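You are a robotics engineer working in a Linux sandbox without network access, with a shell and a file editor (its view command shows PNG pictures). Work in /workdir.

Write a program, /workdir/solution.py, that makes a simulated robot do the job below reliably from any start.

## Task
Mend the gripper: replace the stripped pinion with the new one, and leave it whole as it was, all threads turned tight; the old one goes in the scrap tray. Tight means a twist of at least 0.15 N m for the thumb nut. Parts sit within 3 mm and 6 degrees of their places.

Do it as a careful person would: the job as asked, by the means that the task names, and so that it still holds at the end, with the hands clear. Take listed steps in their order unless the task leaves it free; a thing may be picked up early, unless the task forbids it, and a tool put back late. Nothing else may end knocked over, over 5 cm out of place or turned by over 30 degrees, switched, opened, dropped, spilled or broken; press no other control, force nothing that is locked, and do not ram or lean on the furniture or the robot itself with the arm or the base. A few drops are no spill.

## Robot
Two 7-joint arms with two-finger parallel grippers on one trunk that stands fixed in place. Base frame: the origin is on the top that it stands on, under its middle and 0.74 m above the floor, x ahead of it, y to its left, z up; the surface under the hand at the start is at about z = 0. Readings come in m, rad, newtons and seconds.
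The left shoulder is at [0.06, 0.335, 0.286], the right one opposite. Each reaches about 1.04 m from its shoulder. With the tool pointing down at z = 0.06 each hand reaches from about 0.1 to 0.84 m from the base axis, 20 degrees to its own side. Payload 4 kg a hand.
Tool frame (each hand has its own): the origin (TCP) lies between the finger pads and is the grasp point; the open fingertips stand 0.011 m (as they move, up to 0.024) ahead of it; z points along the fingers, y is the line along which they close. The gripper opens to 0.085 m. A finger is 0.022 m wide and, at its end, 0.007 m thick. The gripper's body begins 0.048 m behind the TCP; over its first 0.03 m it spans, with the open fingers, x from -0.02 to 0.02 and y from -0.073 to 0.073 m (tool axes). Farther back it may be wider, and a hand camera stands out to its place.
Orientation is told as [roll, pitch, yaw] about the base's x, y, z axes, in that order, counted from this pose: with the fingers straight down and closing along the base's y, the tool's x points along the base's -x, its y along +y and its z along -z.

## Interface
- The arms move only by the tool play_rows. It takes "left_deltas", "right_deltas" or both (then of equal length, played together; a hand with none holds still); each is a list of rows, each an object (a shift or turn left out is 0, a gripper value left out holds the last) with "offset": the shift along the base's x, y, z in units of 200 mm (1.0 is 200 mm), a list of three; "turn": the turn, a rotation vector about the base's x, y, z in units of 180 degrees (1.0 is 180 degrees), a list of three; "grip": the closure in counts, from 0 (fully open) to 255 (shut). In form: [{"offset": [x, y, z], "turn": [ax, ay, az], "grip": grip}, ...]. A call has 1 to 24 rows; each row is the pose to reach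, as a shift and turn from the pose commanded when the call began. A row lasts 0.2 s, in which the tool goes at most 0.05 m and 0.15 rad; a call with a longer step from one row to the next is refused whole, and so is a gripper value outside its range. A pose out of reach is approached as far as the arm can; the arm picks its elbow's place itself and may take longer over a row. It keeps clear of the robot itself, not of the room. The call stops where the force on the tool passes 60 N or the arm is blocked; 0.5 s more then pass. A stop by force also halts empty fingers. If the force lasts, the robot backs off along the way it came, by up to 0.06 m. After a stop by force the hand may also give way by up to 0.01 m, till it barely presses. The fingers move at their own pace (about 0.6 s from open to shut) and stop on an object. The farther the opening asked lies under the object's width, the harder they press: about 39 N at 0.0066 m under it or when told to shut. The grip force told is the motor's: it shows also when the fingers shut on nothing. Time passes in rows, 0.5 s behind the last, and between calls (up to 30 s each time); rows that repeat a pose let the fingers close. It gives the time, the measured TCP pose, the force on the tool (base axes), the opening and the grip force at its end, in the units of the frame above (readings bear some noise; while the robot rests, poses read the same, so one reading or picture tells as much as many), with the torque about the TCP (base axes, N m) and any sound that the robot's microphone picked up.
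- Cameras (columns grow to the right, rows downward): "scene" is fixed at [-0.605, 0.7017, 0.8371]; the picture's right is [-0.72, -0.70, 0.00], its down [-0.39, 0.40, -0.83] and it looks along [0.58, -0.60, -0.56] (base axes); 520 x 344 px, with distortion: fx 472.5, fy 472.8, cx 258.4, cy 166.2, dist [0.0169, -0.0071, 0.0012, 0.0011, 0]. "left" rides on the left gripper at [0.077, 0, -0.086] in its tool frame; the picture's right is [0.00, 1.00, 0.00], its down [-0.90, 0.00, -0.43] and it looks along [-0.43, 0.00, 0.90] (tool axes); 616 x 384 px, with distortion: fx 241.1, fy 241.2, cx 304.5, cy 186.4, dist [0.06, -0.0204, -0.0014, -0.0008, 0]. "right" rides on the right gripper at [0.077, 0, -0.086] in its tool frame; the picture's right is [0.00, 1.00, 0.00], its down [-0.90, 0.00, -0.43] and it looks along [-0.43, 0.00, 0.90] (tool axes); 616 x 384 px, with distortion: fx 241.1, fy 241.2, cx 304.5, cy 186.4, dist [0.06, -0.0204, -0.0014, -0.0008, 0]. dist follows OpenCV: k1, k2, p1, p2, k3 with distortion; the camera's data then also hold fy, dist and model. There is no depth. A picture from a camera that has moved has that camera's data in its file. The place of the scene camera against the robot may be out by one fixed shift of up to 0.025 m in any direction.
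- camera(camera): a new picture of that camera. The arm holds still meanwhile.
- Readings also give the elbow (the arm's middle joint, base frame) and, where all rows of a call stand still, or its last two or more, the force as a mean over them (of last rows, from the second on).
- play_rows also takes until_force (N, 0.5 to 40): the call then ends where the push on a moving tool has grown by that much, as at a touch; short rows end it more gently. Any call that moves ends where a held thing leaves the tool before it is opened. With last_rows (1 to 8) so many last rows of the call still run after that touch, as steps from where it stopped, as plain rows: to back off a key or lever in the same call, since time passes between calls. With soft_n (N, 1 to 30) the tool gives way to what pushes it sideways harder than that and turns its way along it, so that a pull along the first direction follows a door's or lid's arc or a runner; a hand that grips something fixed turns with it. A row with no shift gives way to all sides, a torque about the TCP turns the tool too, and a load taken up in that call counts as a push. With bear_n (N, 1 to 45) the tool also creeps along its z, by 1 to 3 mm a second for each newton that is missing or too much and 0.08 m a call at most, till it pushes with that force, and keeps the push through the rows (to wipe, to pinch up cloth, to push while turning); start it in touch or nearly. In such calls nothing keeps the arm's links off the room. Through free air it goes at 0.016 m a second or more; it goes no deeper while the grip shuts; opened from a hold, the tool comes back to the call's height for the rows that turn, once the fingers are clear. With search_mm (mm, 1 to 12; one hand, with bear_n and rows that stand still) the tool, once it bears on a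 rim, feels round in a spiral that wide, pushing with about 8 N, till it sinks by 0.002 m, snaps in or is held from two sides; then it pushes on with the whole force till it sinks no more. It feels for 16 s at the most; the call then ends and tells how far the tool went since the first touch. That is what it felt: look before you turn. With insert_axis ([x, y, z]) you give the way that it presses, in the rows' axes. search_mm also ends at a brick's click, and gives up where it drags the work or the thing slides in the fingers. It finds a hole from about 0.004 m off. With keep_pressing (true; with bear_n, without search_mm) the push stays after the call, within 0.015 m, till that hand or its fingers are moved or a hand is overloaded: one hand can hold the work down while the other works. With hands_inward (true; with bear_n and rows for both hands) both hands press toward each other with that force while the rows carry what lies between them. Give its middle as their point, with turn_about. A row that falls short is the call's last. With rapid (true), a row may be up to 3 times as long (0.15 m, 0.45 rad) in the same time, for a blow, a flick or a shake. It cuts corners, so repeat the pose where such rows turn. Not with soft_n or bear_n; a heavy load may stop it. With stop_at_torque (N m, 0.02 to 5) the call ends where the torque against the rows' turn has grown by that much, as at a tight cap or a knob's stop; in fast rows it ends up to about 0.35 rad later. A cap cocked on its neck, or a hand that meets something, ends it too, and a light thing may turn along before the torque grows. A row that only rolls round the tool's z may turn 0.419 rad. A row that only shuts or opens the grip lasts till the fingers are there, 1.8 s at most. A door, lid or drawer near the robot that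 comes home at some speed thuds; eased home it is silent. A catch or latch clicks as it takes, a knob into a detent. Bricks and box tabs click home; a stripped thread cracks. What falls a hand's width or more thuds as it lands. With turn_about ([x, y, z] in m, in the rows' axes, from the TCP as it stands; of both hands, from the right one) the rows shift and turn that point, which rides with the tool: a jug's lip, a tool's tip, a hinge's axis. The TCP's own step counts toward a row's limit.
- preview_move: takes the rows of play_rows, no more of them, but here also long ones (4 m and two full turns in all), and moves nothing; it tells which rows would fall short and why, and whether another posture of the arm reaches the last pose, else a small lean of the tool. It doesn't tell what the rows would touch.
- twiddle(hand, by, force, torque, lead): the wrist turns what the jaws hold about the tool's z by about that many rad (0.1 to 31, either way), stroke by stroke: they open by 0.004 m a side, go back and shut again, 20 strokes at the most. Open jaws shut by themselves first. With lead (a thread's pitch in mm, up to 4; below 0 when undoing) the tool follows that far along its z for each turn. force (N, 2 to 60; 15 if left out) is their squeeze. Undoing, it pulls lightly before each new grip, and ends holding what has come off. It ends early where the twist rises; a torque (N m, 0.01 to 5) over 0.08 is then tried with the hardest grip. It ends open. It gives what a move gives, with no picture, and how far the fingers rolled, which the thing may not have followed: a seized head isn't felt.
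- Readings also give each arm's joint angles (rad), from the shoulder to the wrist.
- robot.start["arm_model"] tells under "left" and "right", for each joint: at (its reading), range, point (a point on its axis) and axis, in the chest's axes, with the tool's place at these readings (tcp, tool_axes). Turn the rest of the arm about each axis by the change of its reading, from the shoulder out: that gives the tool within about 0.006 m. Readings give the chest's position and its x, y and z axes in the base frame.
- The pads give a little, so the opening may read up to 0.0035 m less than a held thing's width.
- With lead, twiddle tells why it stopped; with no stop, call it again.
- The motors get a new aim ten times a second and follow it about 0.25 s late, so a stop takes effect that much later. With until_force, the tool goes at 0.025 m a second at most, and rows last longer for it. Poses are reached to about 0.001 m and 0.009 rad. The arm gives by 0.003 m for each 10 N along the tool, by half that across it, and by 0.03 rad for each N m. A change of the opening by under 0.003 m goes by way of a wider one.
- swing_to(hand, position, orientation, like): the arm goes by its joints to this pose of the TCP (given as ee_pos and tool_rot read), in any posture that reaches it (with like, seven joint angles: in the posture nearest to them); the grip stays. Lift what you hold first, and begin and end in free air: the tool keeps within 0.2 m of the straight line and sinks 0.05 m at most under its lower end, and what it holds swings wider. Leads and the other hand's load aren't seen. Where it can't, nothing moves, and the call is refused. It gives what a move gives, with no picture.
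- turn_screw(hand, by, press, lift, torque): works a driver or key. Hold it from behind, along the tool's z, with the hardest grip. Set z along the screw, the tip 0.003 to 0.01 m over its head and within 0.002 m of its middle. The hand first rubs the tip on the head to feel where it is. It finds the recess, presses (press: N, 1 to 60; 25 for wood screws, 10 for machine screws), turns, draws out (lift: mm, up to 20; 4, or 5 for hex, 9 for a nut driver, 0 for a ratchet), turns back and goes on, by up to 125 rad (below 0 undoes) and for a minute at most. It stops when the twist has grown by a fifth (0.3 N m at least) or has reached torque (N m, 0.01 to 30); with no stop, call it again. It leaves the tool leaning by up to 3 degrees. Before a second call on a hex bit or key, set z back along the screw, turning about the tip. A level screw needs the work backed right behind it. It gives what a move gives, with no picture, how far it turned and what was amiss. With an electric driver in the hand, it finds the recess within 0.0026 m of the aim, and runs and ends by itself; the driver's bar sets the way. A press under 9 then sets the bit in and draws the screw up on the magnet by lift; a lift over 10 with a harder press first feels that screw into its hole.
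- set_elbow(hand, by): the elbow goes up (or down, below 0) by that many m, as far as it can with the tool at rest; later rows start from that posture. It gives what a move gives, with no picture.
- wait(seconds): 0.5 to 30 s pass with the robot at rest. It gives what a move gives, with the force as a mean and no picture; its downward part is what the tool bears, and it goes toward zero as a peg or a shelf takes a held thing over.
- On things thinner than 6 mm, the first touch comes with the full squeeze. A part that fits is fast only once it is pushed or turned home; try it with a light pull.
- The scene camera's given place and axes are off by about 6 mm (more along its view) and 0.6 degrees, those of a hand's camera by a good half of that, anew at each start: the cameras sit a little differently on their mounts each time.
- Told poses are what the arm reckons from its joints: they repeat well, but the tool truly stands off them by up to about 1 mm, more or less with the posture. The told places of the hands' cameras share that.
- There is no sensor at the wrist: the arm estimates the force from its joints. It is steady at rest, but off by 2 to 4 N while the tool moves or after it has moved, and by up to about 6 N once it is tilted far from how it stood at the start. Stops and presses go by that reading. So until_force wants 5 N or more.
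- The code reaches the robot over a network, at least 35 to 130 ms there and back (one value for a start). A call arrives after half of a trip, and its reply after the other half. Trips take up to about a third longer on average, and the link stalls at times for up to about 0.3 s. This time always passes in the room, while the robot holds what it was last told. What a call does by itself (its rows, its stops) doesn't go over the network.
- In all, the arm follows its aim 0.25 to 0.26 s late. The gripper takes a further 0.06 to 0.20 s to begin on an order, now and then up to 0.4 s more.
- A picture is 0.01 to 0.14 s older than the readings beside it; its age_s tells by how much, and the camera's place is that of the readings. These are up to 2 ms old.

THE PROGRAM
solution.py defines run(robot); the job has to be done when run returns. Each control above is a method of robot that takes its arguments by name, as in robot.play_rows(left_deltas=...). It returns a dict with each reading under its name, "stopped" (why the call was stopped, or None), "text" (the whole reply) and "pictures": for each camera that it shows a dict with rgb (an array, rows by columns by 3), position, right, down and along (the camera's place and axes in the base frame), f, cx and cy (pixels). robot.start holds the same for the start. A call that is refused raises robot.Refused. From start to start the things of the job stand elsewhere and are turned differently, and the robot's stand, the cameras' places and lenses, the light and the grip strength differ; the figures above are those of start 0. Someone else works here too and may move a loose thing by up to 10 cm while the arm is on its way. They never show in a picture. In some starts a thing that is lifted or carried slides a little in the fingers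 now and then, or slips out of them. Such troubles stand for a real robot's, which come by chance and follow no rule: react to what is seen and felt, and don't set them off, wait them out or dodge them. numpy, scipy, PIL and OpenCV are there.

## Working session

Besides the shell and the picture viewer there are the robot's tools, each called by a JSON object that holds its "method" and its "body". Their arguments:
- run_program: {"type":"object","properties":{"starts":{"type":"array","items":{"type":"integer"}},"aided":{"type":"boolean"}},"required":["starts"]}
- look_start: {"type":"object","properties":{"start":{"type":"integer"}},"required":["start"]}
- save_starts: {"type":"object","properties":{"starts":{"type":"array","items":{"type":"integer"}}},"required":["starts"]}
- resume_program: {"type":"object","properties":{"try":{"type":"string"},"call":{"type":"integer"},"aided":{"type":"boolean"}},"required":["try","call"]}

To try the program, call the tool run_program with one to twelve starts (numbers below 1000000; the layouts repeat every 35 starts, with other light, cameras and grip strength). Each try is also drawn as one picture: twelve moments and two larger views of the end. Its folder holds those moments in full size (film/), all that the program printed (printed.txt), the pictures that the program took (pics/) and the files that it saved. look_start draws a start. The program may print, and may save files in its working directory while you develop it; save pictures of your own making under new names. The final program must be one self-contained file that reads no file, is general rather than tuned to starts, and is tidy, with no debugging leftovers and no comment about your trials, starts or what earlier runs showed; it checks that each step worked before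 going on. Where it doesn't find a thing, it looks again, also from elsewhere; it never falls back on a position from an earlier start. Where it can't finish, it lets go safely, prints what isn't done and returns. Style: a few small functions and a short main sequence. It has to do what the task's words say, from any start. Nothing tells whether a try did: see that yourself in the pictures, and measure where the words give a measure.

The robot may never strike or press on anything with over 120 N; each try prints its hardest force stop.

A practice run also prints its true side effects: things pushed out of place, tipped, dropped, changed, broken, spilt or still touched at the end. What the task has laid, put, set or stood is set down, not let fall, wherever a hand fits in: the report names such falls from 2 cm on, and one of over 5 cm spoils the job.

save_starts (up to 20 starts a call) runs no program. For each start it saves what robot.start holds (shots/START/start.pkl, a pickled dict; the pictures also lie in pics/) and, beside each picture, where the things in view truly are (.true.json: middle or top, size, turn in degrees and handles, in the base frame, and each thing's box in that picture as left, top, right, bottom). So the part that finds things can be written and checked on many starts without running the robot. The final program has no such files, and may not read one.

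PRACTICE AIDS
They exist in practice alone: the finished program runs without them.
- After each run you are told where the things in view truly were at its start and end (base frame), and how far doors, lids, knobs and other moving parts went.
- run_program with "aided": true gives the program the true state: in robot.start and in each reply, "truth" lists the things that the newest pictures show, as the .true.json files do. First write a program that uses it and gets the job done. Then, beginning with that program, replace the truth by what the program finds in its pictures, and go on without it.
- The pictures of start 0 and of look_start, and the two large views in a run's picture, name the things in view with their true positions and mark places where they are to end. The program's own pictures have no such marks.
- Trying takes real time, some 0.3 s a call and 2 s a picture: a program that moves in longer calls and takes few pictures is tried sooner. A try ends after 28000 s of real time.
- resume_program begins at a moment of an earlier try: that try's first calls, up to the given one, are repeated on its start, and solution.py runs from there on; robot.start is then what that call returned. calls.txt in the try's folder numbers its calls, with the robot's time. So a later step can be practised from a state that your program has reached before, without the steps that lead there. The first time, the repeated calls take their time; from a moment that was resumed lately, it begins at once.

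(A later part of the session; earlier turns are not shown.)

```bash
cd /workdir && cat src/a_base.py src/b_shapes.py src/c_vision.py
```

```text
"""Replace the stripped pinion of a small rack-and-pinion gripper with the new one.

Lengths are in metres and angles in radians, in the robot's base frame unless said otherwise.
"""
import copy
from collections import namedtuple
from contextlib import suppress
from itertools import chain, islice

import cv2
import numpy as np
from scipy.spatial.transform import Rotation

X, Y, Z = np.eye(3)
TOOL_DOWN = np.diag([-1.0, 1.0, -1.0])


class Setback(Exception):
    """A step did not work out."""


class Unreachable(Setback):
    """An arm found no way to a pose."""


class Pose(namedtuple("Pose", "p R")):
    """A place p and the matrix R whose columns are the axes."""

    def __matmul__(self, other):
        return Pose(self.at(other.p), self.R @ other.R)

    def at(self, local):
        return self.p + np.asarray(local) @ self.R.T

    def inverse(self):
        return Pose(-self.p @ self.R, self.R.T)

    def shifted(self, by):
        return Pose(self.p + by, self.R)

    def turned(self, by):
        return Pose(self.p, spin(by) @ self.R)

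    def nudged(self, step):
        return self.shifted(step[:3]).turned(step[3:])

    def grounded(self):
        return upright(self.p * (1, 1, 0), self.yaw)

    def towards(self, other, share):
        return self.nudged(share * self.step_to(other))

    def step_to(self, other):
        return np.r_[other.p - self.p, Rotation.from_matrix(other.R @ self.R.T).as_rotvec()]

    @property
    def yaw(self):
        return np.arctan2(self.R[1, 0] - self.R[0, 1], self.R[0, 0] + self.R[1, 1])

    @property
    def tilt(self):
        return np.arctan2(length(self.R[:2, 2]), self.R[2, 2])


def spin(vector):
    return Rotation.from_rotvec(vector).as_matrix()


def upright(p, yaw=0.0):
    return Pose(np.array(p, float), spin(yaw * Z))


def length(vectors):
    return np.linalg.norm(vectors, axis=-1)


def unit(vectors):
    return vectors / (length(vectors)[..., None] + 1e-12)


def wrapped(angle, period=2 * np.pi):
    return (angle + period / 2) % period - period / 2


def fingertip(opening):
    """How far the fingertips stand ahead of the TCP."""
    return np.sqrt(0.0571 ** 2 - (opening / 2 - 0.0049) ** 2) - 0.0333


# ------------------------------------------------------------------ outlines of the things

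# Points along an outline: on the upper and the lower rim of its wall, with the wall's normal.
Outline = namedtuple("Outline", "upper lower normal")


def joined(*outlines):
    return Outline(*map(np.concatenate, zip(*outlines)))


def wall(corners, low, high, gap=2.5):
    """The outline along corners (mm), which run anticlockwise round the material."""
    pieces = []
    for a, b in zip(corners, corners[1:]):
        a, b = np.r_[a, 0.0], np.r_[b, 0.0]
        count = max(1, round(length(b - a) / gap))
        points = a + (np.arange(count)[:, None] + 0.5) / count * (b - a)
        normals = np.tile(unit(np.cross(b - a, Z)), (count, 1))
        pieces.append(Outline((points + high * Z) / 1000, (points + low * Z) / 1000, normals))
    return joined(*pieces)


def box(x, y, low, high, gap=2.5):
    return wall([(-x, -y), (x, -y), (x, y), (-x, y), (-x, -y)], low, high, gap)


def ring(radius, low, high, count=36):
    """The outline of a cylinder (mm); that of a hole if the radius is negative."""
    angles = np.arange(count) * 2 * np.pi / count
    normals = np.c_[np.cos(angles), np.sin(angles), np.zeros(count)]
    return Outline((radius * normals + high * Z) / 1000, (radius * normals + low * Z) / 1000, normals)


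def solid(*outlines):
    """The corners of the convex pieces that have these outlines."""
    return [np.vstack([outline.upper, outline.lower]) for outline in outlines]


def teeth():
    flanks = []
    for k in range(12):
        corners = np.array([(13.5, -2.0), (17.3, -0.7), (17.3, 0.7), (13.5, 2.0)])
        flanks.append(wall(list(corners @ spin(k * np.pi / 6 * Z)[:2, :2].T), 10, 10, gap=2))
    return joined(*flanks)


def pads(opening):
    """The edges of the finger pads that the hand's camera sees against the background."""
    tip, near, far, pieces = fingertip(opening) + 0.0006, 0.0087, -0.0107, []
    for side in (-1, 1):
        inner, outer = side * opening / 2, side * (opening / 2 + 0.0082)
        for a, b, normal, count in (
                ((near, inner + side * 0.0025, tip), (near, outer - side * 0.001, tip), Z, 14),
                ((near - 0.004, inner, tip), (far + 0.004, inner, tip), -side * Y, 14),
                ((far, inner, tip - 0.004), (far, inner, tip - 0.033), -side * Y, 24),
                ((near, outer, tip - 0.001), (near, outer, tip - 0.006), side * Y, 8)):
            points = np.linspace(a, b, count)
            pieces.append(Outline(points, points, np.tile(normal, (count, 1))))
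    return joined(*pieces)


# The gripper's frame lies on the table under the axle; its racks slide along x and point to -y.
BODY = joined(wall([(-70.2, 25), (-70.2, -50.15), (-58, -50.15)], 0, 20),
              wall([(58, -50.15), (70.2, -50.15), (70.2, 25)], 0, 20),
              wall([(70.2, 26), (70.2, 34.25), (28, 34.25)], 0, 31.3),
              wall([(-28, 34.25), (-70.2, 34.25), (-70.2, 26)], 0, 31.3))
LONG_RACK = wall([(-55, 25), (-55, -48), (-27, -48), (-27, -97), (-17, -97), (-17, -38), (-44.5, -38),
                  (-44.5, 18)], 20, 30, gap=4)
SHORT_RACK = wall([(44.5, -26), (44.5, -38), (17, -38), (17, -97), (27, -97), (27, -48), (55, -48),
                   (55, -18)], 20, 30, gap=4)
TRAY_FLOOR = 0.004

# A part is gripped across `width`, with the fingertips `tips` over its underside and opened to
# `opening` beforehand; it fits in a box of half-lengths size[0], size[1] and of height size[2].
Grip = namedtuple("Grip", "width tips opening size")
# A thing shows as a patch of `colour` of radius `patch` about its point `heart`, lies within
# `radius`, looks the same after a turn by `period`, and has a rough and a fine set of outlines.
# A part also has a grip, a seat in the gripper, and convex pieces that make up its solid.
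Thing = namedtuple("Thing", "name colour heart patch radius period rough fine grip seat solid", defaults=[None] * 3)
GRIPPER = Thing("gripper", "red", (0, -0.035, 0.03), 0.06, 0.1, 2 * np.pi,
                [("red", joined(LONG_RACK, SHORT_RACK)), ("pale", BODY)], [("neutral", BODY)])
TRAY = Thing("scrap tray", "yellow", (0, 0, 0.015), 0.045, 0.085, np.pi,
             [("yellow", box(64, 49, 0, 30, gap=6))], [("yellow", box(64, 49, 0, 30, gap=6))])
COVER = Thing("cover", "teal", (0, 0, 0.009), 0.022, 0.05, np.pi,
              [("teal", box(43, 23, 0, 9))], [("teal", box(43, 23, 0, 9, gap=1.5))],
              Grip(0.0456, 0.0022, 0.062, (0.043, 0.023, 0.009)), (0, 0, 0.031), solid(box(43, 23, 0, 9, gap=6)))
NUTS = [Thing(name, "dark", (0, 0, 0.008), 0.011, 0.017, 0.0, [("dark", ring(12, 0, 14))],
              [("dim", ring(11.7, 14, 14)), ("lit", ring(-2.4, 14, 14, 24))],
              Grip(0.0238, 0.006, 0.042, (0.012, 0.012, 0.014)), (x, 0, 0.04),
              solid(ring(11.5, 4, 14, 16), ring(6, 0, 4, 8)))
        for name, x in (("first thumb nut", -0.027), ("second thumb nut", 0.027))]
OLD_PINION, NEW_PINION = (
    Thing(name, colour, (0, 0, 0.012), 0.014, 0.022, period, [(colour, ring(15, 2, 14))],
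          [("pale", rim), ("lit", ring(-2.9, 24, 24))],
          Grip(0.0181, 0.012, 0.04, (0.0175, 0.0175, 0.024)), (0, 0, 0.02),
          solid(ring(15.5, 0, 10, 16), ring(8.7, 10, 24, 12)))
    for name, colour, period, rim in (("old pinion", "tan", 0.0, ring(8.9, 24, 24)),
                                      ("new pinion", "pale", np.pi / 6, teeth())))
BY_THE_TEETH = Grip(0.0322, 0.005, 0.046, (0.0175, 0.0175, 0.024))
PARTS = {part.name: part for part in (COVER, *NUTS, OLD_PINION, NEW_PINION)}


# ------------------------------------------------------------------ pictures

# Colours once a picture is balanced on the table's blue, and the mixes of red, green and blue
# in which each kind of thing stands out from what lies round it.
COLOURS = {"table": (0.42, 0.655, 0.945), "pale": (1.0, 1.0, 1.0), "red": (0.95, 0.3, 0.23),
           "teal": (0.45, 0.66, 0.8), "yellow": (1.1, 0.88, 0.16), "tan": (0.75, 0.6, 0.33)}
MIXES = {"pale": (1.8, 0, -0.8), "red": (1.3, -1.3, 0), "teal": (0, 9.0, -6.24), "yellow": (0, 1, -1),
         "tan": (1.2, 0, -1.2), "dark": (-0.6, -0.6, -0.6)}
LOG_MIXES = {"dim": (0, 0, -0.6), "lit": (0.6, 0, 0), "neutral": (0.8, 0, -0.6)}
# The strength from which a patch of colour is worth a thought, and from which it is plainly a part.
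FAINT, PLAIN = 0.08, {"pale": 0.78, "dark": 0.55, "teal": 0.55, "tan": 0.6}


class View:
    """A picture with its camera, whose pose may be in `doubt` by so many metres."""

    def __init__(self, picture, doubt=0.0):
        axes = np.column_stack([picture[k] for k in ("right", "down", "along")])
        self.told = Pose(np.array(picture["position"], float), Rotation.from_matrix(axes).as_matrix())
        self.camera, self.doubt = self.told, doubt
        self.focal = np.array([picture["f"], picture["fy"]])
        self.centre = np.array([picture["cx"], picture["cy"]])
        self.dist = picture["dist"]
        rgb = np.asarray(picture["rgb"], np.float32)
        blue = rgb[(rgb[..., 2] > 1.5 * rgb[..., 0] + 10) & (rgb[..., 2] > 1.2 * rgb[..., 1])]
        table = np.median(blue, axis=0) if len(blue) > 1500 else np.array([77, 119, 168])
        self.rgb = (rgb * COLOURS["table"] / table).astype(np.float32)
        self.open = np.ones(rgb.shape[:2], np.float32)
        self.labels = self._labels()

    def _labels(self):
        rgb = cv2.GaussianBlur(self.rgb, (0, 0), 0.8)
        total = rgb.sum(2, keepdims=True) + 1e-3
        apart = [length(rgb / total - np.array(c) / sum(c)) for c in COLOURS.values()]
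        return np.where(total[..., 0] < 0.7, len(COLOURS), np.argmin(apart, axis=0))

    def mask(self, colour):
        return (self.labels == [*COLOURS, "dark"].index(colour)).astype(np.float32)

    def mix(self, colour):
        if colour in LOG_MIXES:
            return np.log(self.rgb + 0.04) @ np.float32(LOG_MIXES[colour])
        return self.rgb @ np.float32(MIXES[colour])

    def pixels(self, points):
        local = (points - self.camera.p) @ self.camera.R
        flat = np.clip(local[..., :2] / np.maximum(local[..., 2:], 1e-3), -1.6, 1.6)
        x, y = flat[..., 0], flat[..., 1]
        k1, k2, p1, p2, k3 = self.dist
        r = x * x + y * y
        scale = 1 + r * (k1 + r * (k2 + r * k3))
        bent = np.stack([x * scale + 2 * p1 * x * y + p2 * (r + 2 * x * x),
                         y * scale + 2 * p2 * x * y + p1 * (r + 2 * y * y)], -1)
        return self.centre + self.focal * bent

    def read(self, image, points):
        """The image's values where a two-dimensional array of points shows."""
        return cv2.remap(image, self.pixels(points).astype(np.float32), None, cv2.INTER_LINEAR)

    def hide(self, points):
        """Leave out the part of the picture that a convex body with these corners covers."""
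        cv2.fillConvexPoly(self.open, cv2.convexHull(np.int32(self.pixels(points).round())), 0)

    def pixel_size(self, point):
        return length(point - self.camera.p) / self.focal[0]


def silhouette(view, outline, pose):
    """Of each wall the rim that bounds the thing in this view."""
    facing = np.sum((pose.inverse().at(view.camera.p) - outline.upper) * outline.normal, axis=1) > 0
    return np.where(facing[:, None], outline.lower, outline.upper)


def edge_steps(view, image, outline, pose, reach):
    """A function that gives, for steps away from the pose, how the image drops across each edge."""
    points, normals = silhouette(view, outline, pose) @ pose.R.T, outline.normal @ pose.R.T
    shown = view.read(view.open, (pose.p + points)[None])[0] > 0.99
    points, normals = points[shown], normals[shown] * reach
    image = cv2.GaussianBlur(image, (0, 0), max(0.7, 0.5 * reach / view.pixel_size(pose.p)))

    def drops(steps):
        if len(points) == 0:
            return np.zeros((len(steps), 0))
        turns, places = spin(steps[:, 3:]).transpose(0, 2, 1), pose.p + steps[:, None, :3]
        inner, outer = (view.read(image, places + (points + side * normals) @ turns) for side in (-1, 1))
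        return inner - outer
    return drops


def climb(score, spread, first=160, count=160, rounds=9):
    """The step of highest score, by drawing ever closer samples round the best ones."""
    random = np.random.default_rng(0)
    tries = random.uniform(-1, 1, (first, len(spread))) * spread
    mean = tries[np.argmax(score(tries))]
    scatter = np.diag(spread) * (20 / first) ** (1 / np.count_nonzero(spread))
    for _ in range(rounds):
        tries = mean + random.standard_normal((count, len(scatter))) @ scatter
        best = tries[np.argsort(-score(tries))[:count // 8]]
        mean, scatter = best.mean(0), (best - mean) / np.sqrt(len(best))
    return mean


def fit(views, outlines, pose, spread, reaches=(2.5, 1.4, 0.8)):
    """Pull coloured outlines onto the edges in the pictures.

    `spread` bounds the shifts and turns to try, and `reaches` are in pixels. Gives the pose and
    the share of the outlines that found an edge.
    """
    spread, first = np.array(spread, float), 2500
    lever = np.mean(length(joined(*[outline for _, outline in outlines]).upper[:, :2]))
    for reach in np.array(reaches) * views[0].pixel_size(pose.p):
        edges = [edge_steps(view, view.mix(colour), outline, pose, reach)
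                 for view in views for colour, outline in outlines]

        def drops(steps):
            return np.hstack([edge(steps) for edge in edges])
        step = climb(lambda steps: drops(steps).sum(1), spread, first)
        pose = pose.nudged(step)
        spread, first = np.minimum(spread, reach / np.repeat([1, lever], 3)), 160
    found = drops(step[None])[0] > 0.12
    return pose, found.sum() / max(len(found), 0.3 * len(views) * sum(len(o.upper) for _, o in outlines))


def on_table(shift, turn):
    """The spread of poses of a thing that stands on the table."""
    return (shift, shift, 0, 0, 0, turn)


CELL = 0.004
GROUND = np.dstack([*np.meshgrid(np.arange(-0.5, 0.9, CELL), np.arange(-0.9, 0.9, CELL)), np.zeros((450, 350))])


def from_above(view, colour, height=0.0):
    """Where a level plane shows the colour, cell by cell."""
    return view.read(view.mask(colour) * view.open, GROUND + height * Z)


def average(image, inner, outer):
    """The mean of a map over a ring round each cell."""
    span = np.arange(-int(outer / CELL), int(outer / CELL) + 1) * CELL
    away = np.hypot(*np.meshgrid(span, span))
    kernel = ((away >= inner) & (away <= outer)).astype(np.float32)
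    return cv2.filter2D(image, -1, kernel / kernel.sum())


def patches(view, thing, allowed, least, most=3):
    """The places that look most like the thing, with their strength."""
    colour, table = (from_above(view, c, thing.heart[2]) for c in (thing.colour, "table"))
    rim = thing.radius + 0.003, thing.radius + 0.015
    heat = (average(colour, 0, thing.patch) - average(colour, *rim)) * (0.2 + average(table, *rim)) * allowed
    for _ in range(most):
        place, strength = GROUND.reshape(-1, 3)[heat.argmax()], heat.max()
        if strength < least:
            return
        yield place, strength
        heat[length(GROUND - place) < thing.radius] = 0


def sightings(views, thing, allowed, least=FAINT):
    """Poses at which the pictures show the thing, the most convincing first."""
    found = []
    for view in views:
        for place, strength in patches(view, thing, allowed, least):
            turns = np.arange(0, thing.period, 0.8) if thing.period > 1 else [0.0]
            starts = [upright(place, yaw) @ upright((0, -thing.heart[1], 0)) for yaw in turns]
            spread = on_table(0.4 * thing.patch, 0.45 * (thing.period > 1))
            reach = max(1.5, 0.003 / view.pixel_size(place))
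            pose, share = max((fit([view], thing.rough, start, spread, (reach,)) for start in starts),
                              key=lambda result: result[1])
            if share > 0.6:
                found.append((share * strength / (view.pixel_size(place) + view.doubt), pose))
    support = [sum(w for w, other in found if length(other.p - pose.p) < 0.035) + weight for weight, pose in found]
    return [found[k][1] for k in np.argsort(support)[::-1]]


def top_shows(view, thing, pose):
    """How much of the top of a part at this pose has the part's colour in the picture."""
    points = pose.at(ring(360 * thing.grip.width, 0, 1000 * thing.grip.size[2]).upper)[None]
    shown = view.read(view.open, points)
    return np.sum(shown * view.read(view.mask(thing.colour), points)) / max(shown.sum(), 9)


def pin_down(view, thing, pose):
    """The exact pose of a thing that stands about there, or None if the picture does not show it."""
    turn = min(thing.period / 2, 0.1 if thing.period > 1 else 1)
    pose, share = fit([view], thing.fine, pose, on_table(0.005, turn))
    if share > 0.7 and (not thing.grip or top_shows(view, thing, pose) > 0.4):
        return pose
    return None


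def least_turned(thing, pose, was):
    """Of the poses in which the thing looks the same, the one nearest to how it was."""
    turn = was.yaw - pose.yaw
    return Pose(pose.p, pose.R @ spin((turn - wrapped(turn, thing.period) if thing.period else turn) * Z))


def spot(view, thing, guess, allowed):
    """The thing's pose in a close picture, where it was thought to be or not far from there."""
    pose = pin_down(view, thing, guess)
    if pose is None:
        others = sightings([view], thing, allowed * (length(GROUND - guess.p) < 0.2))
        pose = next(filter(None, (pin_down(view, thing, other) for other in others)), None)
    return pose and least_turned(thing, pose, guess)


def triangulate(views, thing, allowed):
    """The point about which the pictures show most of a part's colour, and least farther out."""
    heights = np.arange(0.006, 0.06, 0.004)
    shown = [np.mean([from_above(view, thing.colour, height) for view in views], axis=0) for height in heights]
    heat = [average(image, 0, thing.patch) - average(image, thing.radius, thing.radius + 0.012) for image in shown]
    level, *cell = np.unravel_index(np.argmax(np.array(heat) * allowed), np.shape(heat))
    return GROUND[tuple(cell)] + heights[level] * Z


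def boss_shows(view, pose):
    """Whether the wall of a nut's boss shows on top of it, as a dark crescent."""
    pose, share = fit([view], NUTS[0].fine[:1], pose, on_table(0.004, 0))
    ways = spin(np.linspace(-0.8, 0.8, 9)[:, None] * Z) @ unit((view.camera.p - pose.p) * (1, 1, 0))
    arcs = pose.p + np.arange(0.0035, 0.0092, 0.0005)[:, None, None] * ways + 0.016 * Z
    light = view.read(view.mix("lit"), arcs).mean(1)
    return share > 0.7 and np.max(np.minimum(light[:-6], light[6:]) - light[3:-3]) > 0.08


def standing(views, thing, places):
    """The pose of a round part that stands flat near one of the places, at whatever height; else None."""
    outlines = thing.fine[:1] if thing in NUTS else OLD_PINION.fine
    pose, share = max((fit(views, outlines, upright(place - thing.heart), (0.012, 0.012, 0.016, 0, 0, 0))
                       for place in places), key=lambda result: result[1])
    if share < 0.75:
        return None
    if thing in NUTS and any(boss_shows(view, pose) for view in views):
        return pose @ Pose(0.018 * Z, TOOL_DOWN)
    return pose


def overlap(view, thing, place):
    """A function that gives how much a part's silhouette shares with its colour round a place, and their mean area."""
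    half = int(1.4 * thing.radius / view.pixel_size(place))
    window, size = np.c_[np.eye(2), half - view.pixels(place).round()], (2 * half, 2 * half)
    colour = cv2.morphologyEx(view.mask(thing.colour), cv2.MORPH_OPEN, np.ones((3, 3)))
    shown, patch = (cv2.warpAffine(view.open * image, window, size) for image in (1, colour))

    def areas(middles, turns):
        drawn = np.zeros((len(middles), *size), np.uint8)
        for piece in thing.solid:
            points = (piece - thing.grip.size[2] / 2 * Z) @ turns.transpose(0, 2, 1)
            for canvas, pixels in zip(drawn, view.pixels(middles[:, None] + points) + window[:, 2]):
                cv2.fillConvexPoly(canvas, cv2.convexHull(np.int32(16 * pixels)), 1, shift=4)
        area = np.maximum(np.tensordot(drawn, shown), 0.7 * drawn.sum((1, 2)))
        return np.tensordot(drawn, patch), (area + patch.sum()) / 2
    return areas


def lying(views, thing, place):
    """The pose of a part that lies askew near the place, by its silhouettes; None if they do not match."""
    overlaps = [overlap(view, thing, place) for view in views]

    def settle(start, spread, count):
        def score(steps):
            common, mean = np.sum([o(start.p + steps[:, :3], spin(steps[:, 3:]) @ start.R) for o in overlaps], axis=0)
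            nearly_upright = (spin(steps[:, 3:]) @ start.R)[:, 2, 2] > 0.82
            return common / (mean + 30) - nearly_upright * (thing is not COVER)
        step = climb(score, spread * np.repeat([0.008, 0.5], 3), count, count, 7)
        return score(step[None])[0], start.nudged(step)

    starts = [Pose(place, spin(yaw * Z) @ spin(tilt * Y)) for yaw in np.arange(7) * 0.9
              for tilt in ([0.0] if thing is COVER else [0.8, 1.6, 2.5])]
    rough = sorted((settle(start, 1, 64) for start in starts), key=cost_of)[-3:]
    match, middle = max((settle(start, 0.4, 160) for _, start in rough), key=cost_of)
    note(None, f"lying {match:.2f}")
    return middle.shifted(-thing.grip.size[2] / 2 * middle.R[:, 2]) if match > 0.7 else None
```

```bash
cd /workdir && cat src/d_room.py src/e_kin.py src/f_arm.py
```

```text
# ------------------------------------------------------------------ the room

# Opposite corners (mm) of blocks that cover the gripper (body, studs, jaws, neck, flange) and the tray.
BLOCKS = {GRIPPER.name: np.array([((-70, -50, -99), (70, 34, 31)), ((-30, -9, 0), (30, 9, 48)),
                                  ((-27, -97, -99), (-16, 0, 30)), ((16, -97, -99), (27, 0, 30)),
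                                  ((-15, 34, -99), (15, 63, 41)), ((-25, 56, -99), (25, 63, 50))]) / 1000,
          TRAY.name: np.array([((-65, -50, -99), (65, 50, 4)),
                               ((-65, -50, -99), (-61, 50, 30)), ((61, -50, -99), (65, 50, 30)),
                               ((-65, -50, -99), (65, -46, 30)), ((-65, 46, -99), (65, 50, 30))]) / 1000}


def column_gap(points, x, y, radius, top):
    out, up = length(points[..., :2] - (x, y)) - radius, points[..., 2] - top
    return np.hypot(np.maximum(out, 0), np.maximum(up, 0)) + np.minimum(np.maximum(out, up), 0)


def block_gap(points, low, high):
    out = np.maximum(low - points, points - high)
    return length(np.maximum(out, 0)) + np.minimum(out.max(-1), 0)


def robot_gaps(points):
    """Distances to the robot's mast and to the bases of its arms."""
    mast = np.minimum.reduce([column_gap(points, 0, 0, 0.025, 1.2), column_gap(points, 0, 0, 0.047, 0.1),
                              block_gap(points, (-0.11, -0.035, 0.09), (0.07, 0.035, 0.135))])
    return [mast] + [column_gap(points, 0.06, y, 0.048, 0.335) for y in (-0.33, 0.33)]


def find_leaflet(views, free, work):
    """The leaflet's pose: a sheet with red drawings that faces the work and leans back from it."""
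    face = np.array([(x, -0.0965 + 0.51 * z, z) for x in np.linspace(-0.195, 0.195, 7) for z in (0.012, 0.1, 0.2)])
    under = np.array([(x, y, 0) for x in np.linspace(-0.2, 0.2, 9) for y in (-0.085, -0.03)])
    around = np.array([(x, -0.11, 0) for x in np.linspace(-0.2, 0.2, 12)]
                      + [(x, y, 0) for x in (-0.225, 0.225) for y in (-0.09, -0.06, -0.03)])
    free = cv2.GaussianBlur(free.astype(np.float32), (0, 0), 1.5)
    maps = [(view, view.open * view.mask("pale"), view.open * cv2.GaussianBlur(view.mask("red"), (0, 0), 12))
            for view in views]

    def score(poses):
        turns = spin(poses[:, 2:] * Z).transpose(0, 2, 1)
        sheet, *ground = (poses[:, None] * (1, 1, 0) + points @ turns for points in (face, under, around))
        seen, pale, red = np.sum([[view.read(image, sheet).mean(1) for image in (view.open, *images)]
                                  for view, *images in maps], axis=0) + [[0.3], [0], [0]]
        inside, outside = (cv2.remap(free, np.float32((g - GROUND[0, 0])[..., :2] / CELL), None,
                                     cv2.INTER_LINEAR).mean(1) for g in ground)
        facing = np.sum((poses * (1, 1, 0) - work) * turns[:, 1], axis=1) > 0
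        return facing * pale / seen * np.minimum(red / seen / 0.04, 1) * (outside - 3 * inside)

    slope = np.dstack(np.gradient(cv2.GaussianBlur(free, (0, 0), 4))[::-1])
    rim = np.abs(free - 0.5) < 0.15
    back = -unit(slope[rim])
    poses = np.c_[GROUND[rim][:, :2] + 0.0965 * back, np.arctan2(-back[:, 0], back[:, 1])]
    poses = np.array([start + climb(lambda steps: score(start + steps), np.array([0.06, 0.06, 0.2]), 400)
                      for start in poses[np.argsort(-score(poses))[:240:20]]])
    best = poses[score(poses).argmax()]
    return upright([*best[:2], 0], best[2]) if score(poses).max() > 0.03 else None


class Room:
    """Where the table is free, what stands on it, and the wall behind it."""

    def __init__(self):
        self.free = np.zeros(GROUND.shape[:2], bool)
        self.leaflet = self.wall = None
        self.places, self.astray, self.refused = {}, {}, []

    def learn(self, views):
        for view in views:
            if not view.doubt:
                table = (from_above(view, "table") > 0.5).astype(np.uint8)
                self.free |= cv2.morphologyEx(table, cv2.MORPH_OPEN, np.ones((5, 5))) > 0
        if GRIPPER.name in self.places and not self.leaflet:
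            self.leaflet = find_leaflet(views, self.free, self.places[GRIPPER.name].p)
        if self.leaflet:
            table = GROUND[cv2.erode(self.free.astype(np.uint8), np.ones((11, 11))) > 0]
            backs = [spin(turn * Z) @ self.leaflet.R[:, 1] for turn in np.arange(-0.45, 0.45, 0.02)]
            back = min(backs, key=lambda way: np.ptp(table @ way))
            self.wall = back, max((table @ back).max() + 0.05, self.leaflet.p @ back + 0.12)

    def gaps(self, points):
        """Distances to everything tall."""
        gaps = robot_gaps(points)
        if self.leaflet:
            local = self.leaflet.inverse().at(points)
            slope = (local - (0, -0.0965, 0)) @ (0, -0.891, 0.454)
            gaps.append(np.maximum(block_gap(local, (-0.22, -0.1, -1), (0.22, 0.1, 0.27)), slope - 0.005))
            gaps.append(self.wall[1] - points @ self.wall[0])
        return gaps

    def low_gaps(self, points):
        """Distances to the table, the gripper and the tray."""
        gaps = [points[..., 2]]
        for name, blocks in BLOCKS.items():
            if name in self.places:
                local = self.places[name].inverse().at(points)[..., None, :]
                gaps.append(block_gap(local, blocks[:, 0], blocks[:, 1]).min(-1))
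        return gaps

    def clutter_gaps(self, points, skip):
        """Distances to all that is known to stand on the table, but for the part named."""
        gaps = [*self.gaps(points), *self.low_gaps(points)[1:]]
        for name, pose in self.places.items():
            if name != skip and name in PARTS:
                size = np.array(PARTS[name].grip.size)
                gaps.append(block_gap(pose.inverse().at(points), -size, size))
        return np.minimum.reduce(gaps)

    def bears(self, thing, pose):
        """Whether a part at this pose would rest on the table, on the gripper or in the tray."""
        points = pose.at(np.vstack(thing.solid))
        return points[:, 2].min() > -0.012 and np.min(self.low_gaps(points)) < 0.008 and np.min(self.gaps(points)) > 0

    def room_at(self, skip):
        """For each cell, how far it is to anything that stands on the table or to the table's edge."""
        room = cv2.distanceTransform(self.free.astype(np.uint8), cv2.DIST_L2, 5) * CELL
        return np.minimum.reduce([room, *self.gaps(GROUND + 0.04 * Z), self.clutter_gaps(GROUND, skip)])

    def possible(self, thing):
        """The cells at which the thing may stand."""
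        if thing.grip:
            return self.clutter_gaps(GROUND + 0.005 * Z, thing.name) > 0.006
        return np.minimum.reduce(self.gaps(GROUND + 0.015 * Z)) > 0.02


# ------------------------------------------------------------------ the arms' postures

SIDES = {"left": 1.0, "right": -1.0}
SHOULDER, UPPER_ARM, FOREARM, HAND = np.array([0.06, 0.335, 0.286]), 0.4208, 0.3143, 0.3095
MAST = np.zeros(3)
JOINT_LIMITS = np.array([3.05, 2.19, 3.05, 2.53, 3.05, 2.04, 3.05])
SWIVELS = np.linspace(-1.35, 1.35, 19)
HALF_TURN = np.diag([-1.0, -1.0, 1.0])
# Balls (x, y, z, radius) in the tool's frame that cover the hand; the first is the fingers' end.
HAND_BALLS = np.array([(0, 0, 0.012, 0.026), (0, 0.042, -0.05, 0.028), (0, -0.042, -0.05, 0.028),
                       (0.077, 0, -0.095, 0.028), (0.055, 0, -0.165, 0.03), (-0.045, 0, -0.085, 0.025),
                       *[(0, 0, -z, 0.046) for z in (0.1, 0.15, 0.2, 0.255, 0.31)]])
RADII = np.r_[HAND_BALLS[:, 3], np.full(13, 0.046)]


def zyz_angles(turns, flip_beyond):
    first, last = np.arctan2(turns[:, 1, 2], turns[:, 0, 2]), np.arctan2(turns[:, 2, 1], -turns[:, 2, 0])
    angles = np.c_[first, np.arccos(np.clip(turns[:, 2, 2], -1, 1)), last]
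    flip = np.any(np.abs(angles) > flip_beyond, axis=1, keepdims=True)
    return np.where(flip, wrapped(angles * (1, -1, 1) + (np.pi, 0, np.pi)), angles)


def postures(hand, tool):
    """Joint angles that reach the pose, one row for each swivel of the elbow; None if out of reach."""
    mirror = np.array([1, SIDES[hand], 1])
    axes = tool.R * np.outer(mirror, mirror)
    reach = tool.p * mirror - HAND * axes[:, 2] - SHOULDER
    span = length(reach)
    if not 0.15 < span < UPPER_ARM + FOREARM - 0.002:
        return None
    ahead = reach / span
    out = unit(np.cross(Z, ahead))
    bend = np.outer(np.cos(SWIVELS), np.cross(ahead, out)) + np.outer(np.sin(SWIVELS), out)
    along = (UPPER_ARM ** 2 - FOREARM ** 2 + span ** 2) / (2 * span)
    elbow = along * ahead + np.sqrt(UPPER_ARM ** 2 - along ** 2) * bend
    upper, fore, hinge = unit(elbow), unit(reach - elbow), np.cross(bend, ahead)
    shoulder = zyz_angles(np.stack([np.cross(hinge, upper), hinge, upper], 2), (9, 9, np.pi / 2))
    wrist = zyz_angles(np.stack([np.cross(hinge, fore), hinge, fore], 1) @ axes @ HALF_TURN, (2.2, 9, 9))
    return np.c_[shoulder * (-1, 1, 1), np.arccos(np.sum(upper * fore, 1)), wrist]


def links(joints):
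    """The left arm's upper arm, forearm and tool axes, for each row of joint angles."""
    upper = Rotation.from_euler("ZYZ", joints[:, :3] * (-1, 1, 1)).as_matrix()
    fore = upper @ spin(joints[:, 3:4] * Y)
    tool = fore @ Rotation.from_euler("ZYZ", joints[:, 4:]).as_matrix() @ HALF_TURN
    return UPPER_ARM * upper[:, None, :, 2], FOREARM * fore[:, None, :, 2], tool


def tool_at(hand, joints):
    mirror = np.array([1, SIDES[hand], 1])
    upper, fore, axes = map(np.squeeze, links(joints[None]))
    return Pose((SHOULDER + upper + fore + HAND * axes[:, 2]) * mirror, axes * np.outer(mirror, mirror))


def balls(hand, joints):
    """The middles of the balls that cover hand and arm, for each row of joint angles."""
    upper, fore, tool = links(joints)
    points = np.hstack([upper + fore + (HAND_BALLS[:, :3] + HAND * Z) @ tool.transpose(0, 2, 1),
                        upper + fore * np.linspace(0, 0.85, 7)[:, None], upper * np.linspace(0.4, 0.9, 6)[:, None]])
    return (SHOULDER + points) * (1, SIDES[hand], 1)


def strains(room, hand, joints):
    """How near each posture is to obstacles and joint limits: each that is met adds one."""
    points = balls(hand, joints)
    other_arm = column_gap(points, SHOULDER[0], -SIDES[hand] * SHOULDER[1], 0.05, 0.76)
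    gaps = [(gap - RADII).min(1) / 0.016 for gap in (*room.gaps(points), other_arm)]
    gaps += [(gap - RADII)[:, 1:].min(1) / 0.008 for gap in room.low_gaps(points)]
    slack = np.c_[JOINT_LIMITS - np.abs(joints), joints[:, 3] - 0.1] / 0.11
    return np.exp(-np.maximum(np.c_[np.transpose(gaps), slack], -6)).sum(1)


def best_posture(room, hand, tool):
    """The least strain with which the hand reaches the pose, and the joint angles for it."""
    joints = postures(hand, tool)
    if joints is None:
        return 999.0, None
    cost = strains(room, hand, joints) + 0.1 * SWIVELS ** 2 + 0.025 * joints[:, 6] ** 2
    return cost.min(), joints[cost.argmin()]


def strain(room, hand, *tools):
    return max(best_posture(room, hand, tool)[0] for tool in tools)


def between(start, end, pace, turn_pace):
    """Poses in even steps from just after start to end."""
    step = start.step_to(end)
    count = int(np.ceil(max(length(step[:3]) / pace, length(step[3:]) / turn_pace, 1)))
    return [start.nudged(step * k / count) for k in range(1, count + 1)]


def path_strain(room, hand, corners, limit=999.0):
    worst = 0.0
    for start, end in zip(corners, corners[1:]):
        for tool in between(start, end, 0.04, 0.35):
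            worst = max(worst, strain(room, hand, tool))
            if worst > limit:
                return worst
    return worst


def pointing_down(p, yaw, tilt=0.0):
    """The tool's pose at p; a tilt raises the camera's side of the hand."""
    return Pose(np.array(p, float), spin(yaw * Z) @ spin(tilt * Y) @ TOOL_DOWN)


def heading(tool):
    return np.arctan2(-tool.R[0, 1], tool.R[1, 1])


def facing_out(hand, p, tilt=0.0):
    """The pose at p, pointing down, at which the wrist is in the middle of its range."""
    away = p - SHOULDER * (1, SIDES[hand], 1)
    return pointing_down(p, np.arctan2(away[1], away[0]) + np.pi, tilt)


def twist(hand, tool):
    """How far the wrist is wound from the middle of its range."""
    return wrapped(heading(tool) - heading(facing_out(hand, tool.p)))


def azimuth(hand, p):
    """In which direction a place lies from the shoulder: 0 is ahead, and the arm's own side is positive."""
    return np.arctan2(SIDES[hand] * p[1] - SHOULDER[1], p[0] - SHOULDER[0])


def outward(hand, direction, radius):
    """A high pose in that direction from the shoulder."""
    place = SHOULDER * (1, 1, 0) + radius * spin(direction * Z) @ X + 0.42 * Z
    return facing_out(hand, place * (1, SIDES[hand], 1))


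def legs(corners, longest):
    """Postures in steps that turn no joint but the last by more than `longest`."""
    return np.vstack([np.linspace(start, end, int(np.abs(end - start)[:6].max() / longest) + 2)[1:]
                      for start, end in zip(corners, corners[1:])])


def joint_way(room, hand, start, end):
    """The cost of a swing and the postures on its way; the arm tucks itself in where it has to."""
    first, last = (best_posture(room, hand, outward(hand, azimuth(hand, tool_at(hand, joints).p), 0.15))[1]
                   for joints in (start, end))
    ways = [start, end], [start, first, end], [start, last, end], [start, first, last, end]
    cost, way = min(((strains(room, hand, legs(way, 0.1)).max() + 0.08 * len(way), way) for way in ways), key=cost_of)
    return cost, legs(way, 1.2)


def cost_of(option):
    return option[0]


# ------------------------------------------------------------------ moving an arm

HIGH = 0.37        # the TCP's height for swings, over everything on the table
EASY = 0.9         # a strain up to which a pose needs no second thought
HOPELESS = 10      # a strain from which a pose is not even tried


def backed(tool, by):
    return tool.shifted(-by * tool.R[:, 2])


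def corners_of(x, y, z):
    return np.array([(a, b, c) for a in x for b in y for c in z])


class Arm:
    """One arm with its gripper and camera."""

    def __init__(self, robot, hand, room):
        self.robot, self.hand, self.room, self.reply = robot, hand, room, robot.start
        self.pose = self.measured()
        self.held, self.trail = None, []
        self.mounts, self.lens, self.view = [], None, None

    def reading(self, name):
        return self.reply[f"{self.hand}_{name}"]

    def measured(self):
        turn = Rotation.from_euler("xyz", self.reading("tool_rot")).as_matrix()
        return Pose(np.array(self.reading("ee_pos")), turn @ TOOL_DOWN)

    @property
    def opening(self):
        return self.reading("gripper_width")

    @property
    def joints(self):
        return np.array(self.reading("joint angles"))

    @property
    def wound(self):
        """The wrist's twist, which may be over half a turn."""
        joint = -SIDES[self.hand] * self.joints[6]
        return joint + wrapped(twist(self.hand, self.pose) - joint)

    def call(self, control, aim=None, **arguments):
        """Run a control and keep track of the commanded pose. Gives the reason of a stop, if any."""
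        try:
            self.reply = getattr(self.robot, control)(**arguments)
        except self.robot.Refused as refusal:
            raise Unreachable(f"{control} was refused: {refusal}")
        stop = self.reply["stopped"] or next((key for key in self.reply if "out of reach" in key), "")
        self.pose = self.measured()
        if aim and not stop and length(aim.p - self.pose.p) < 0.002:
            self.pose = aim.towards(self.pose, 0.25)
        return stop

    def rows(self, tools):
        steps = [self.pose.step_to(tool) for tool in tools]
        return [{"offset": list(step[:3] / 0.2), "turn": list(step[3:] / np.pi)} for step in steps]

    def play(self, tools, closure=None, **options):
        rows = [row if closure is None else dict(row, grip=closure) for row in self.rows(tools)]
        stop = self.call("play_rows", tools[-1], **{f"{self.hand}_deltas": rows}, **options)
        self.check_hold()
        return stop

    def check_hold(self):
        if self.held and self.opening < self.held.thing.grip.width - 0.005:
            hold, self.held = self.held, None
            self.room.astray[hold.thing.name] = (self.pose @ hold.tool.inverse()).grounded()
            raise Setback(f"the {hold.thing.name} slipped out of the fingers")

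    def move(self, *corners, pace=0.04, turn_pace=0.13, slack=0.0):
        """Go by these poses; the arm's reach may leave it `slack` short of the last."""
        tools = [tool for start, end in zip((self.pose, *corners), corners)
                 for tool in between(start, end, pace, turn_pace)]
        for first in range(0, len(tools), 24):
            stop = self.play(tools[first:first + 24])
            if stop and not ("out of reach" in stop and length(self.pose.p - tools[-1].p) < slack):
                raise Setback(f"the {self.hand} arm was stopped: {stop}")

    def feel(self, goal, force=6):
        """Go to the goal slowly, or until the tool meets something. Gives the distance left."""
        way = unit(goal.p - self.pose.p)
        self.play(between(self.pose, goal, 0.005, 0.1)[:24], until_force=force)
        return (goal.p - self.pose.p) @ way

    def roll_to(self, tool):
        """Spin the wrist on the spot to the heading of a pose nearby, and go there.

        It turns slowly enough for the last joint alone; a faster turn would swing the elbow down.
        """
        angle = twist(self.hand, tool) - self.wound
        self.move(*[self.pose.turned(share * angle * Z) for share in (1 / 3, 2 / 3, 1)], turn_pace=0.2)
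        self.move(tool)

    def open(self, width):
        self.held = None
        self.play([self.pose], closure=int(np.clip(round(255 * (1 - width / 0.085)), 0, 255)))

    def shuts_on(self, thing):
        self.play([self.pose], closure=255)
        return abs(self.opening - thing.grip.width) < 0.003

    def shut_on(self, thing):
        if not self.shuts_on(thing):
            raise Setback(f"the fingers missed the {thing.name}")

    def grasp(self, hold):
        self.shut_on(hold.thing)
        self.held = hold

    def reaches(self, corners):
        reply = self.robot.preview_move(**{f"{self.hand}_deltas": self.rows(corners)})
        return not any("would fall short" in key for key in reply)

    def routes(self, goal):
        """Ways to the goal that do not wind the wrist past its end, the short ones first."""
        ends = np.array([(*tool.p, np.arcsin(tool.R[2, 0]), twist(self.hand, tool)) for tool in (self.pose, goal)])
        ends[0, 4] = self.wound
        if np.ptp(ends[:, 4]) < 2.2:
            yield [goal]
        ends[:, 2] = ends[:, 2].max()
        shifts = corners_of(*[(0, -0.06, 0.06, -0.13, 0.13)] * 2, (0, 0.06, 0.14))
        for shift in sorted(shifts, key=lambda shift: length(shift * (1, 1, 3))):
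            for share in 1.0, 0.3:
                yield [facing_out(self.hand, via[:3] + shift, via[3]).turned(share * via[4] * Z)
                       for via in np.linspace(*ends, 4)[1:3]] + [goal]

    def go_low(self, goal):
        """Go to a pose without rising much, if there is such a way. Tells whether there was."""
        limit = max(EASY, strain(self.room, self.hand, self.pose, goal) + 0.3)
        clear = (route for route in self.routes(goal)
                 if path_strain(self.room, self.hand, [self.pose, *route], limit) <= limit)
        route = next(filter(self.reaches, islice(clear, 6)), None)
        if route:
            self.trail = [*route[::-1], self.pose]
            self.move(*route, pace=0.03 if self.held else 0.04)
        return bool(route)

    def retreat(self):
        """Go back by the way the arm came, if it can. Tells whether it did."""
        trail, self.trail = self.trail, []
        if trail and self.reaches(trail):
            self.move(*trail)
            return True
        return False

    def duck_out(self):
        """Retreat if there is no room overhead. Tells whether it did."""
        above = self.pose.shifted((HIGH - self.pose.p[2]) * Z)
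        return path_strain(self.room, self.hand, [self.pose, above]) > EASY and self.retreat()

    def travel(self, goal):
        """Go to a pose clear of the table: low and direct if that leaves the wrist unflipped, else over the top."""
        if strain(self.room, self.hand, goal) > HOPELESS:
            raise Unreachable(f"the {self.hand} arm has no room at {goal.p.round(2)}")
        arrived = self.pose.p[2] < HIGH - 0.03 and (self.go_low(goal) or self.duck_out() and self.go_low(goal))
        if arrived and abs(self.joints[4]) < 2.4:
            return
        self.room.refused.append((self.hand, goal))
        self.swing(self.perch(goal), best_posture(self.room, self.hand, goal)[1])
        if not self.reaches([goal]):
            raise Unreachable(f"the {self.hand} arm cannot reach {goal.p.round(2)}")
        self.room.refused.pop()
        self.move(goal)

    def perch(self, tool):
        """A high pose with a clear straight way to this one."""
        best, least = None, np.inf
        for shift in corners_of(*[(0, -0.08, 0.08, -0.17, 0.17)] * 2, [max(0, HIGH - tool.p[2])]):
            for high in (tool.shifted(shift), pointing_down(tool.p + shift, heading(tool))):
                extra = 2 * length(shift[:2])
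                cost = extra + strain(self.room, self.hand, high)
                cost += path_strain(self.room, self.hand, [tool, high], least - cost)
                if cost < least:
                    best, least = high, cost
        return best

    def swing(self, goal, near=None):
        """Go to a high pose: from here, else from where the arm came, else from higher up."""
        self.duck_out()
        for _ in range(3):
            with suppress(Unreachable):
                return self.rise_and_swing(goal, near)
            if not self.retreat() and self.pose.p[2] < HIGH + 0.1:
                self.move(self.pose.shifted(0.06 * Z), slack=0.07)
        self.rise_and_swing(goal, near)

    def rise_and_swing(self, goal, near):
        """Rise, then swing to a high pose, in an easy posture that is not far from `near`."""
        if self.pose.p[2] < HIGH - 0.01:
            self.move(self.perch(self.pose), slack=0.05)
        joints = postures(self.hand, goal)
        if joints is None:
            raise Unreachable(f"the {self.hand} arm cannot reach {goal.p.round(2)}")
        bias = SWIVELS ** 2 if near is None else np.sum((joints - near)[:, [0, 2]] ** 2, axis=1)
        end = joints[np.argmin(strains(self.room, self.hand, joints) + 0.2 * bias)]
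        for via in joint_way(self.room, self.hand, self.joints, end)[1][:-1]:
            self.swing_to(tool_at(self.hand, via), via)
        self.swing_to(goal, end)

    def swing_to(self, goal, like):
        angles = Rotation.from_matrix(goal.R @ TOOL_DOWN).as_euler("xyz")
        stop = self.call("swing_to", goal, hand=self.hand, position=list(goal.p), orientation=list(angles),
                         like=list(like))
        self.trail = []
        self.check_hold()
        if stop:
            raise Setback(f"the {self.hand} arm was stopped: {stop}")

    def look(self):
        self.view = view = View(self.robot.camera(camera=self.hand)["pictures"][self.hand])
        self.mounts.append(self.measured().inverse() @ view.told)
        view.open[350:] = 0
        self.correct(view)
        return view

    def correct(self, view):
        """Put the camera where the fingers show it to be, and leave the hand out of the picture."""
        if self.lens is None:
            return
        first = self.mounts[0]
        mount = first.nudged(np.mean([first.step_to(mount) for mount in self.mounts], axis=0))
        view.tool = view.told @ mount.inverse()
        view.camera = view.tool @ self.lens
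        half, tip = self.opening / 2, fingertip(self.opening)
        for side in (-1, 1):
            pad = corners_of((-0.013, 0.011), side * (half + np.array([-0.001, 0.01])), (tip + 0.002, tip - 0.04))
            links = corners_of((-0.02, 0.02), side * (half + np.array([0, 0.035])), (tip - 0.04, -0.065))
            view.hide(view.tool.at(pad))
            view.hide(view.tool.at(np.vstack([links, [(0.005, side * (half + 0.013), tip)]])))
        if self.held:
            x, y, z = np.array(self.held.thing.grip.size) + 0.002
            view.hide((view.tool @ self.held.tool.inverse()).at(corners_of((-x, x), (-y, y), (-0.002, z))))

    def calibrate(self, views):
        """Find where the camera sits on the hand from pictures of its open fingers."""
        blend = copy.copy(views[0])
        blend.rgb, blend.camera = np.mean([view.rgb for view in views], axis=0), self.mounts[0]
        blend.open = np.ones_like(blend.open)
        outline = [("dark", pads(self.opening))]
        seen, _ = fit([blend], outline, upright((0, 0, 0)), (0.009, 0.009, 0.012, 0, 0, 0), (3, 1.5))
        seen, share = fit([blend], outline, seen, (0.001, 0.001, 0.001, 0, 0, 0.015), (1.4, 0.8))
        self.lens = seen.inverse() @ self.mounts[0] if share > 0.4 else self.mounts[0]
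        for view in views:
            self.correct(view)
```

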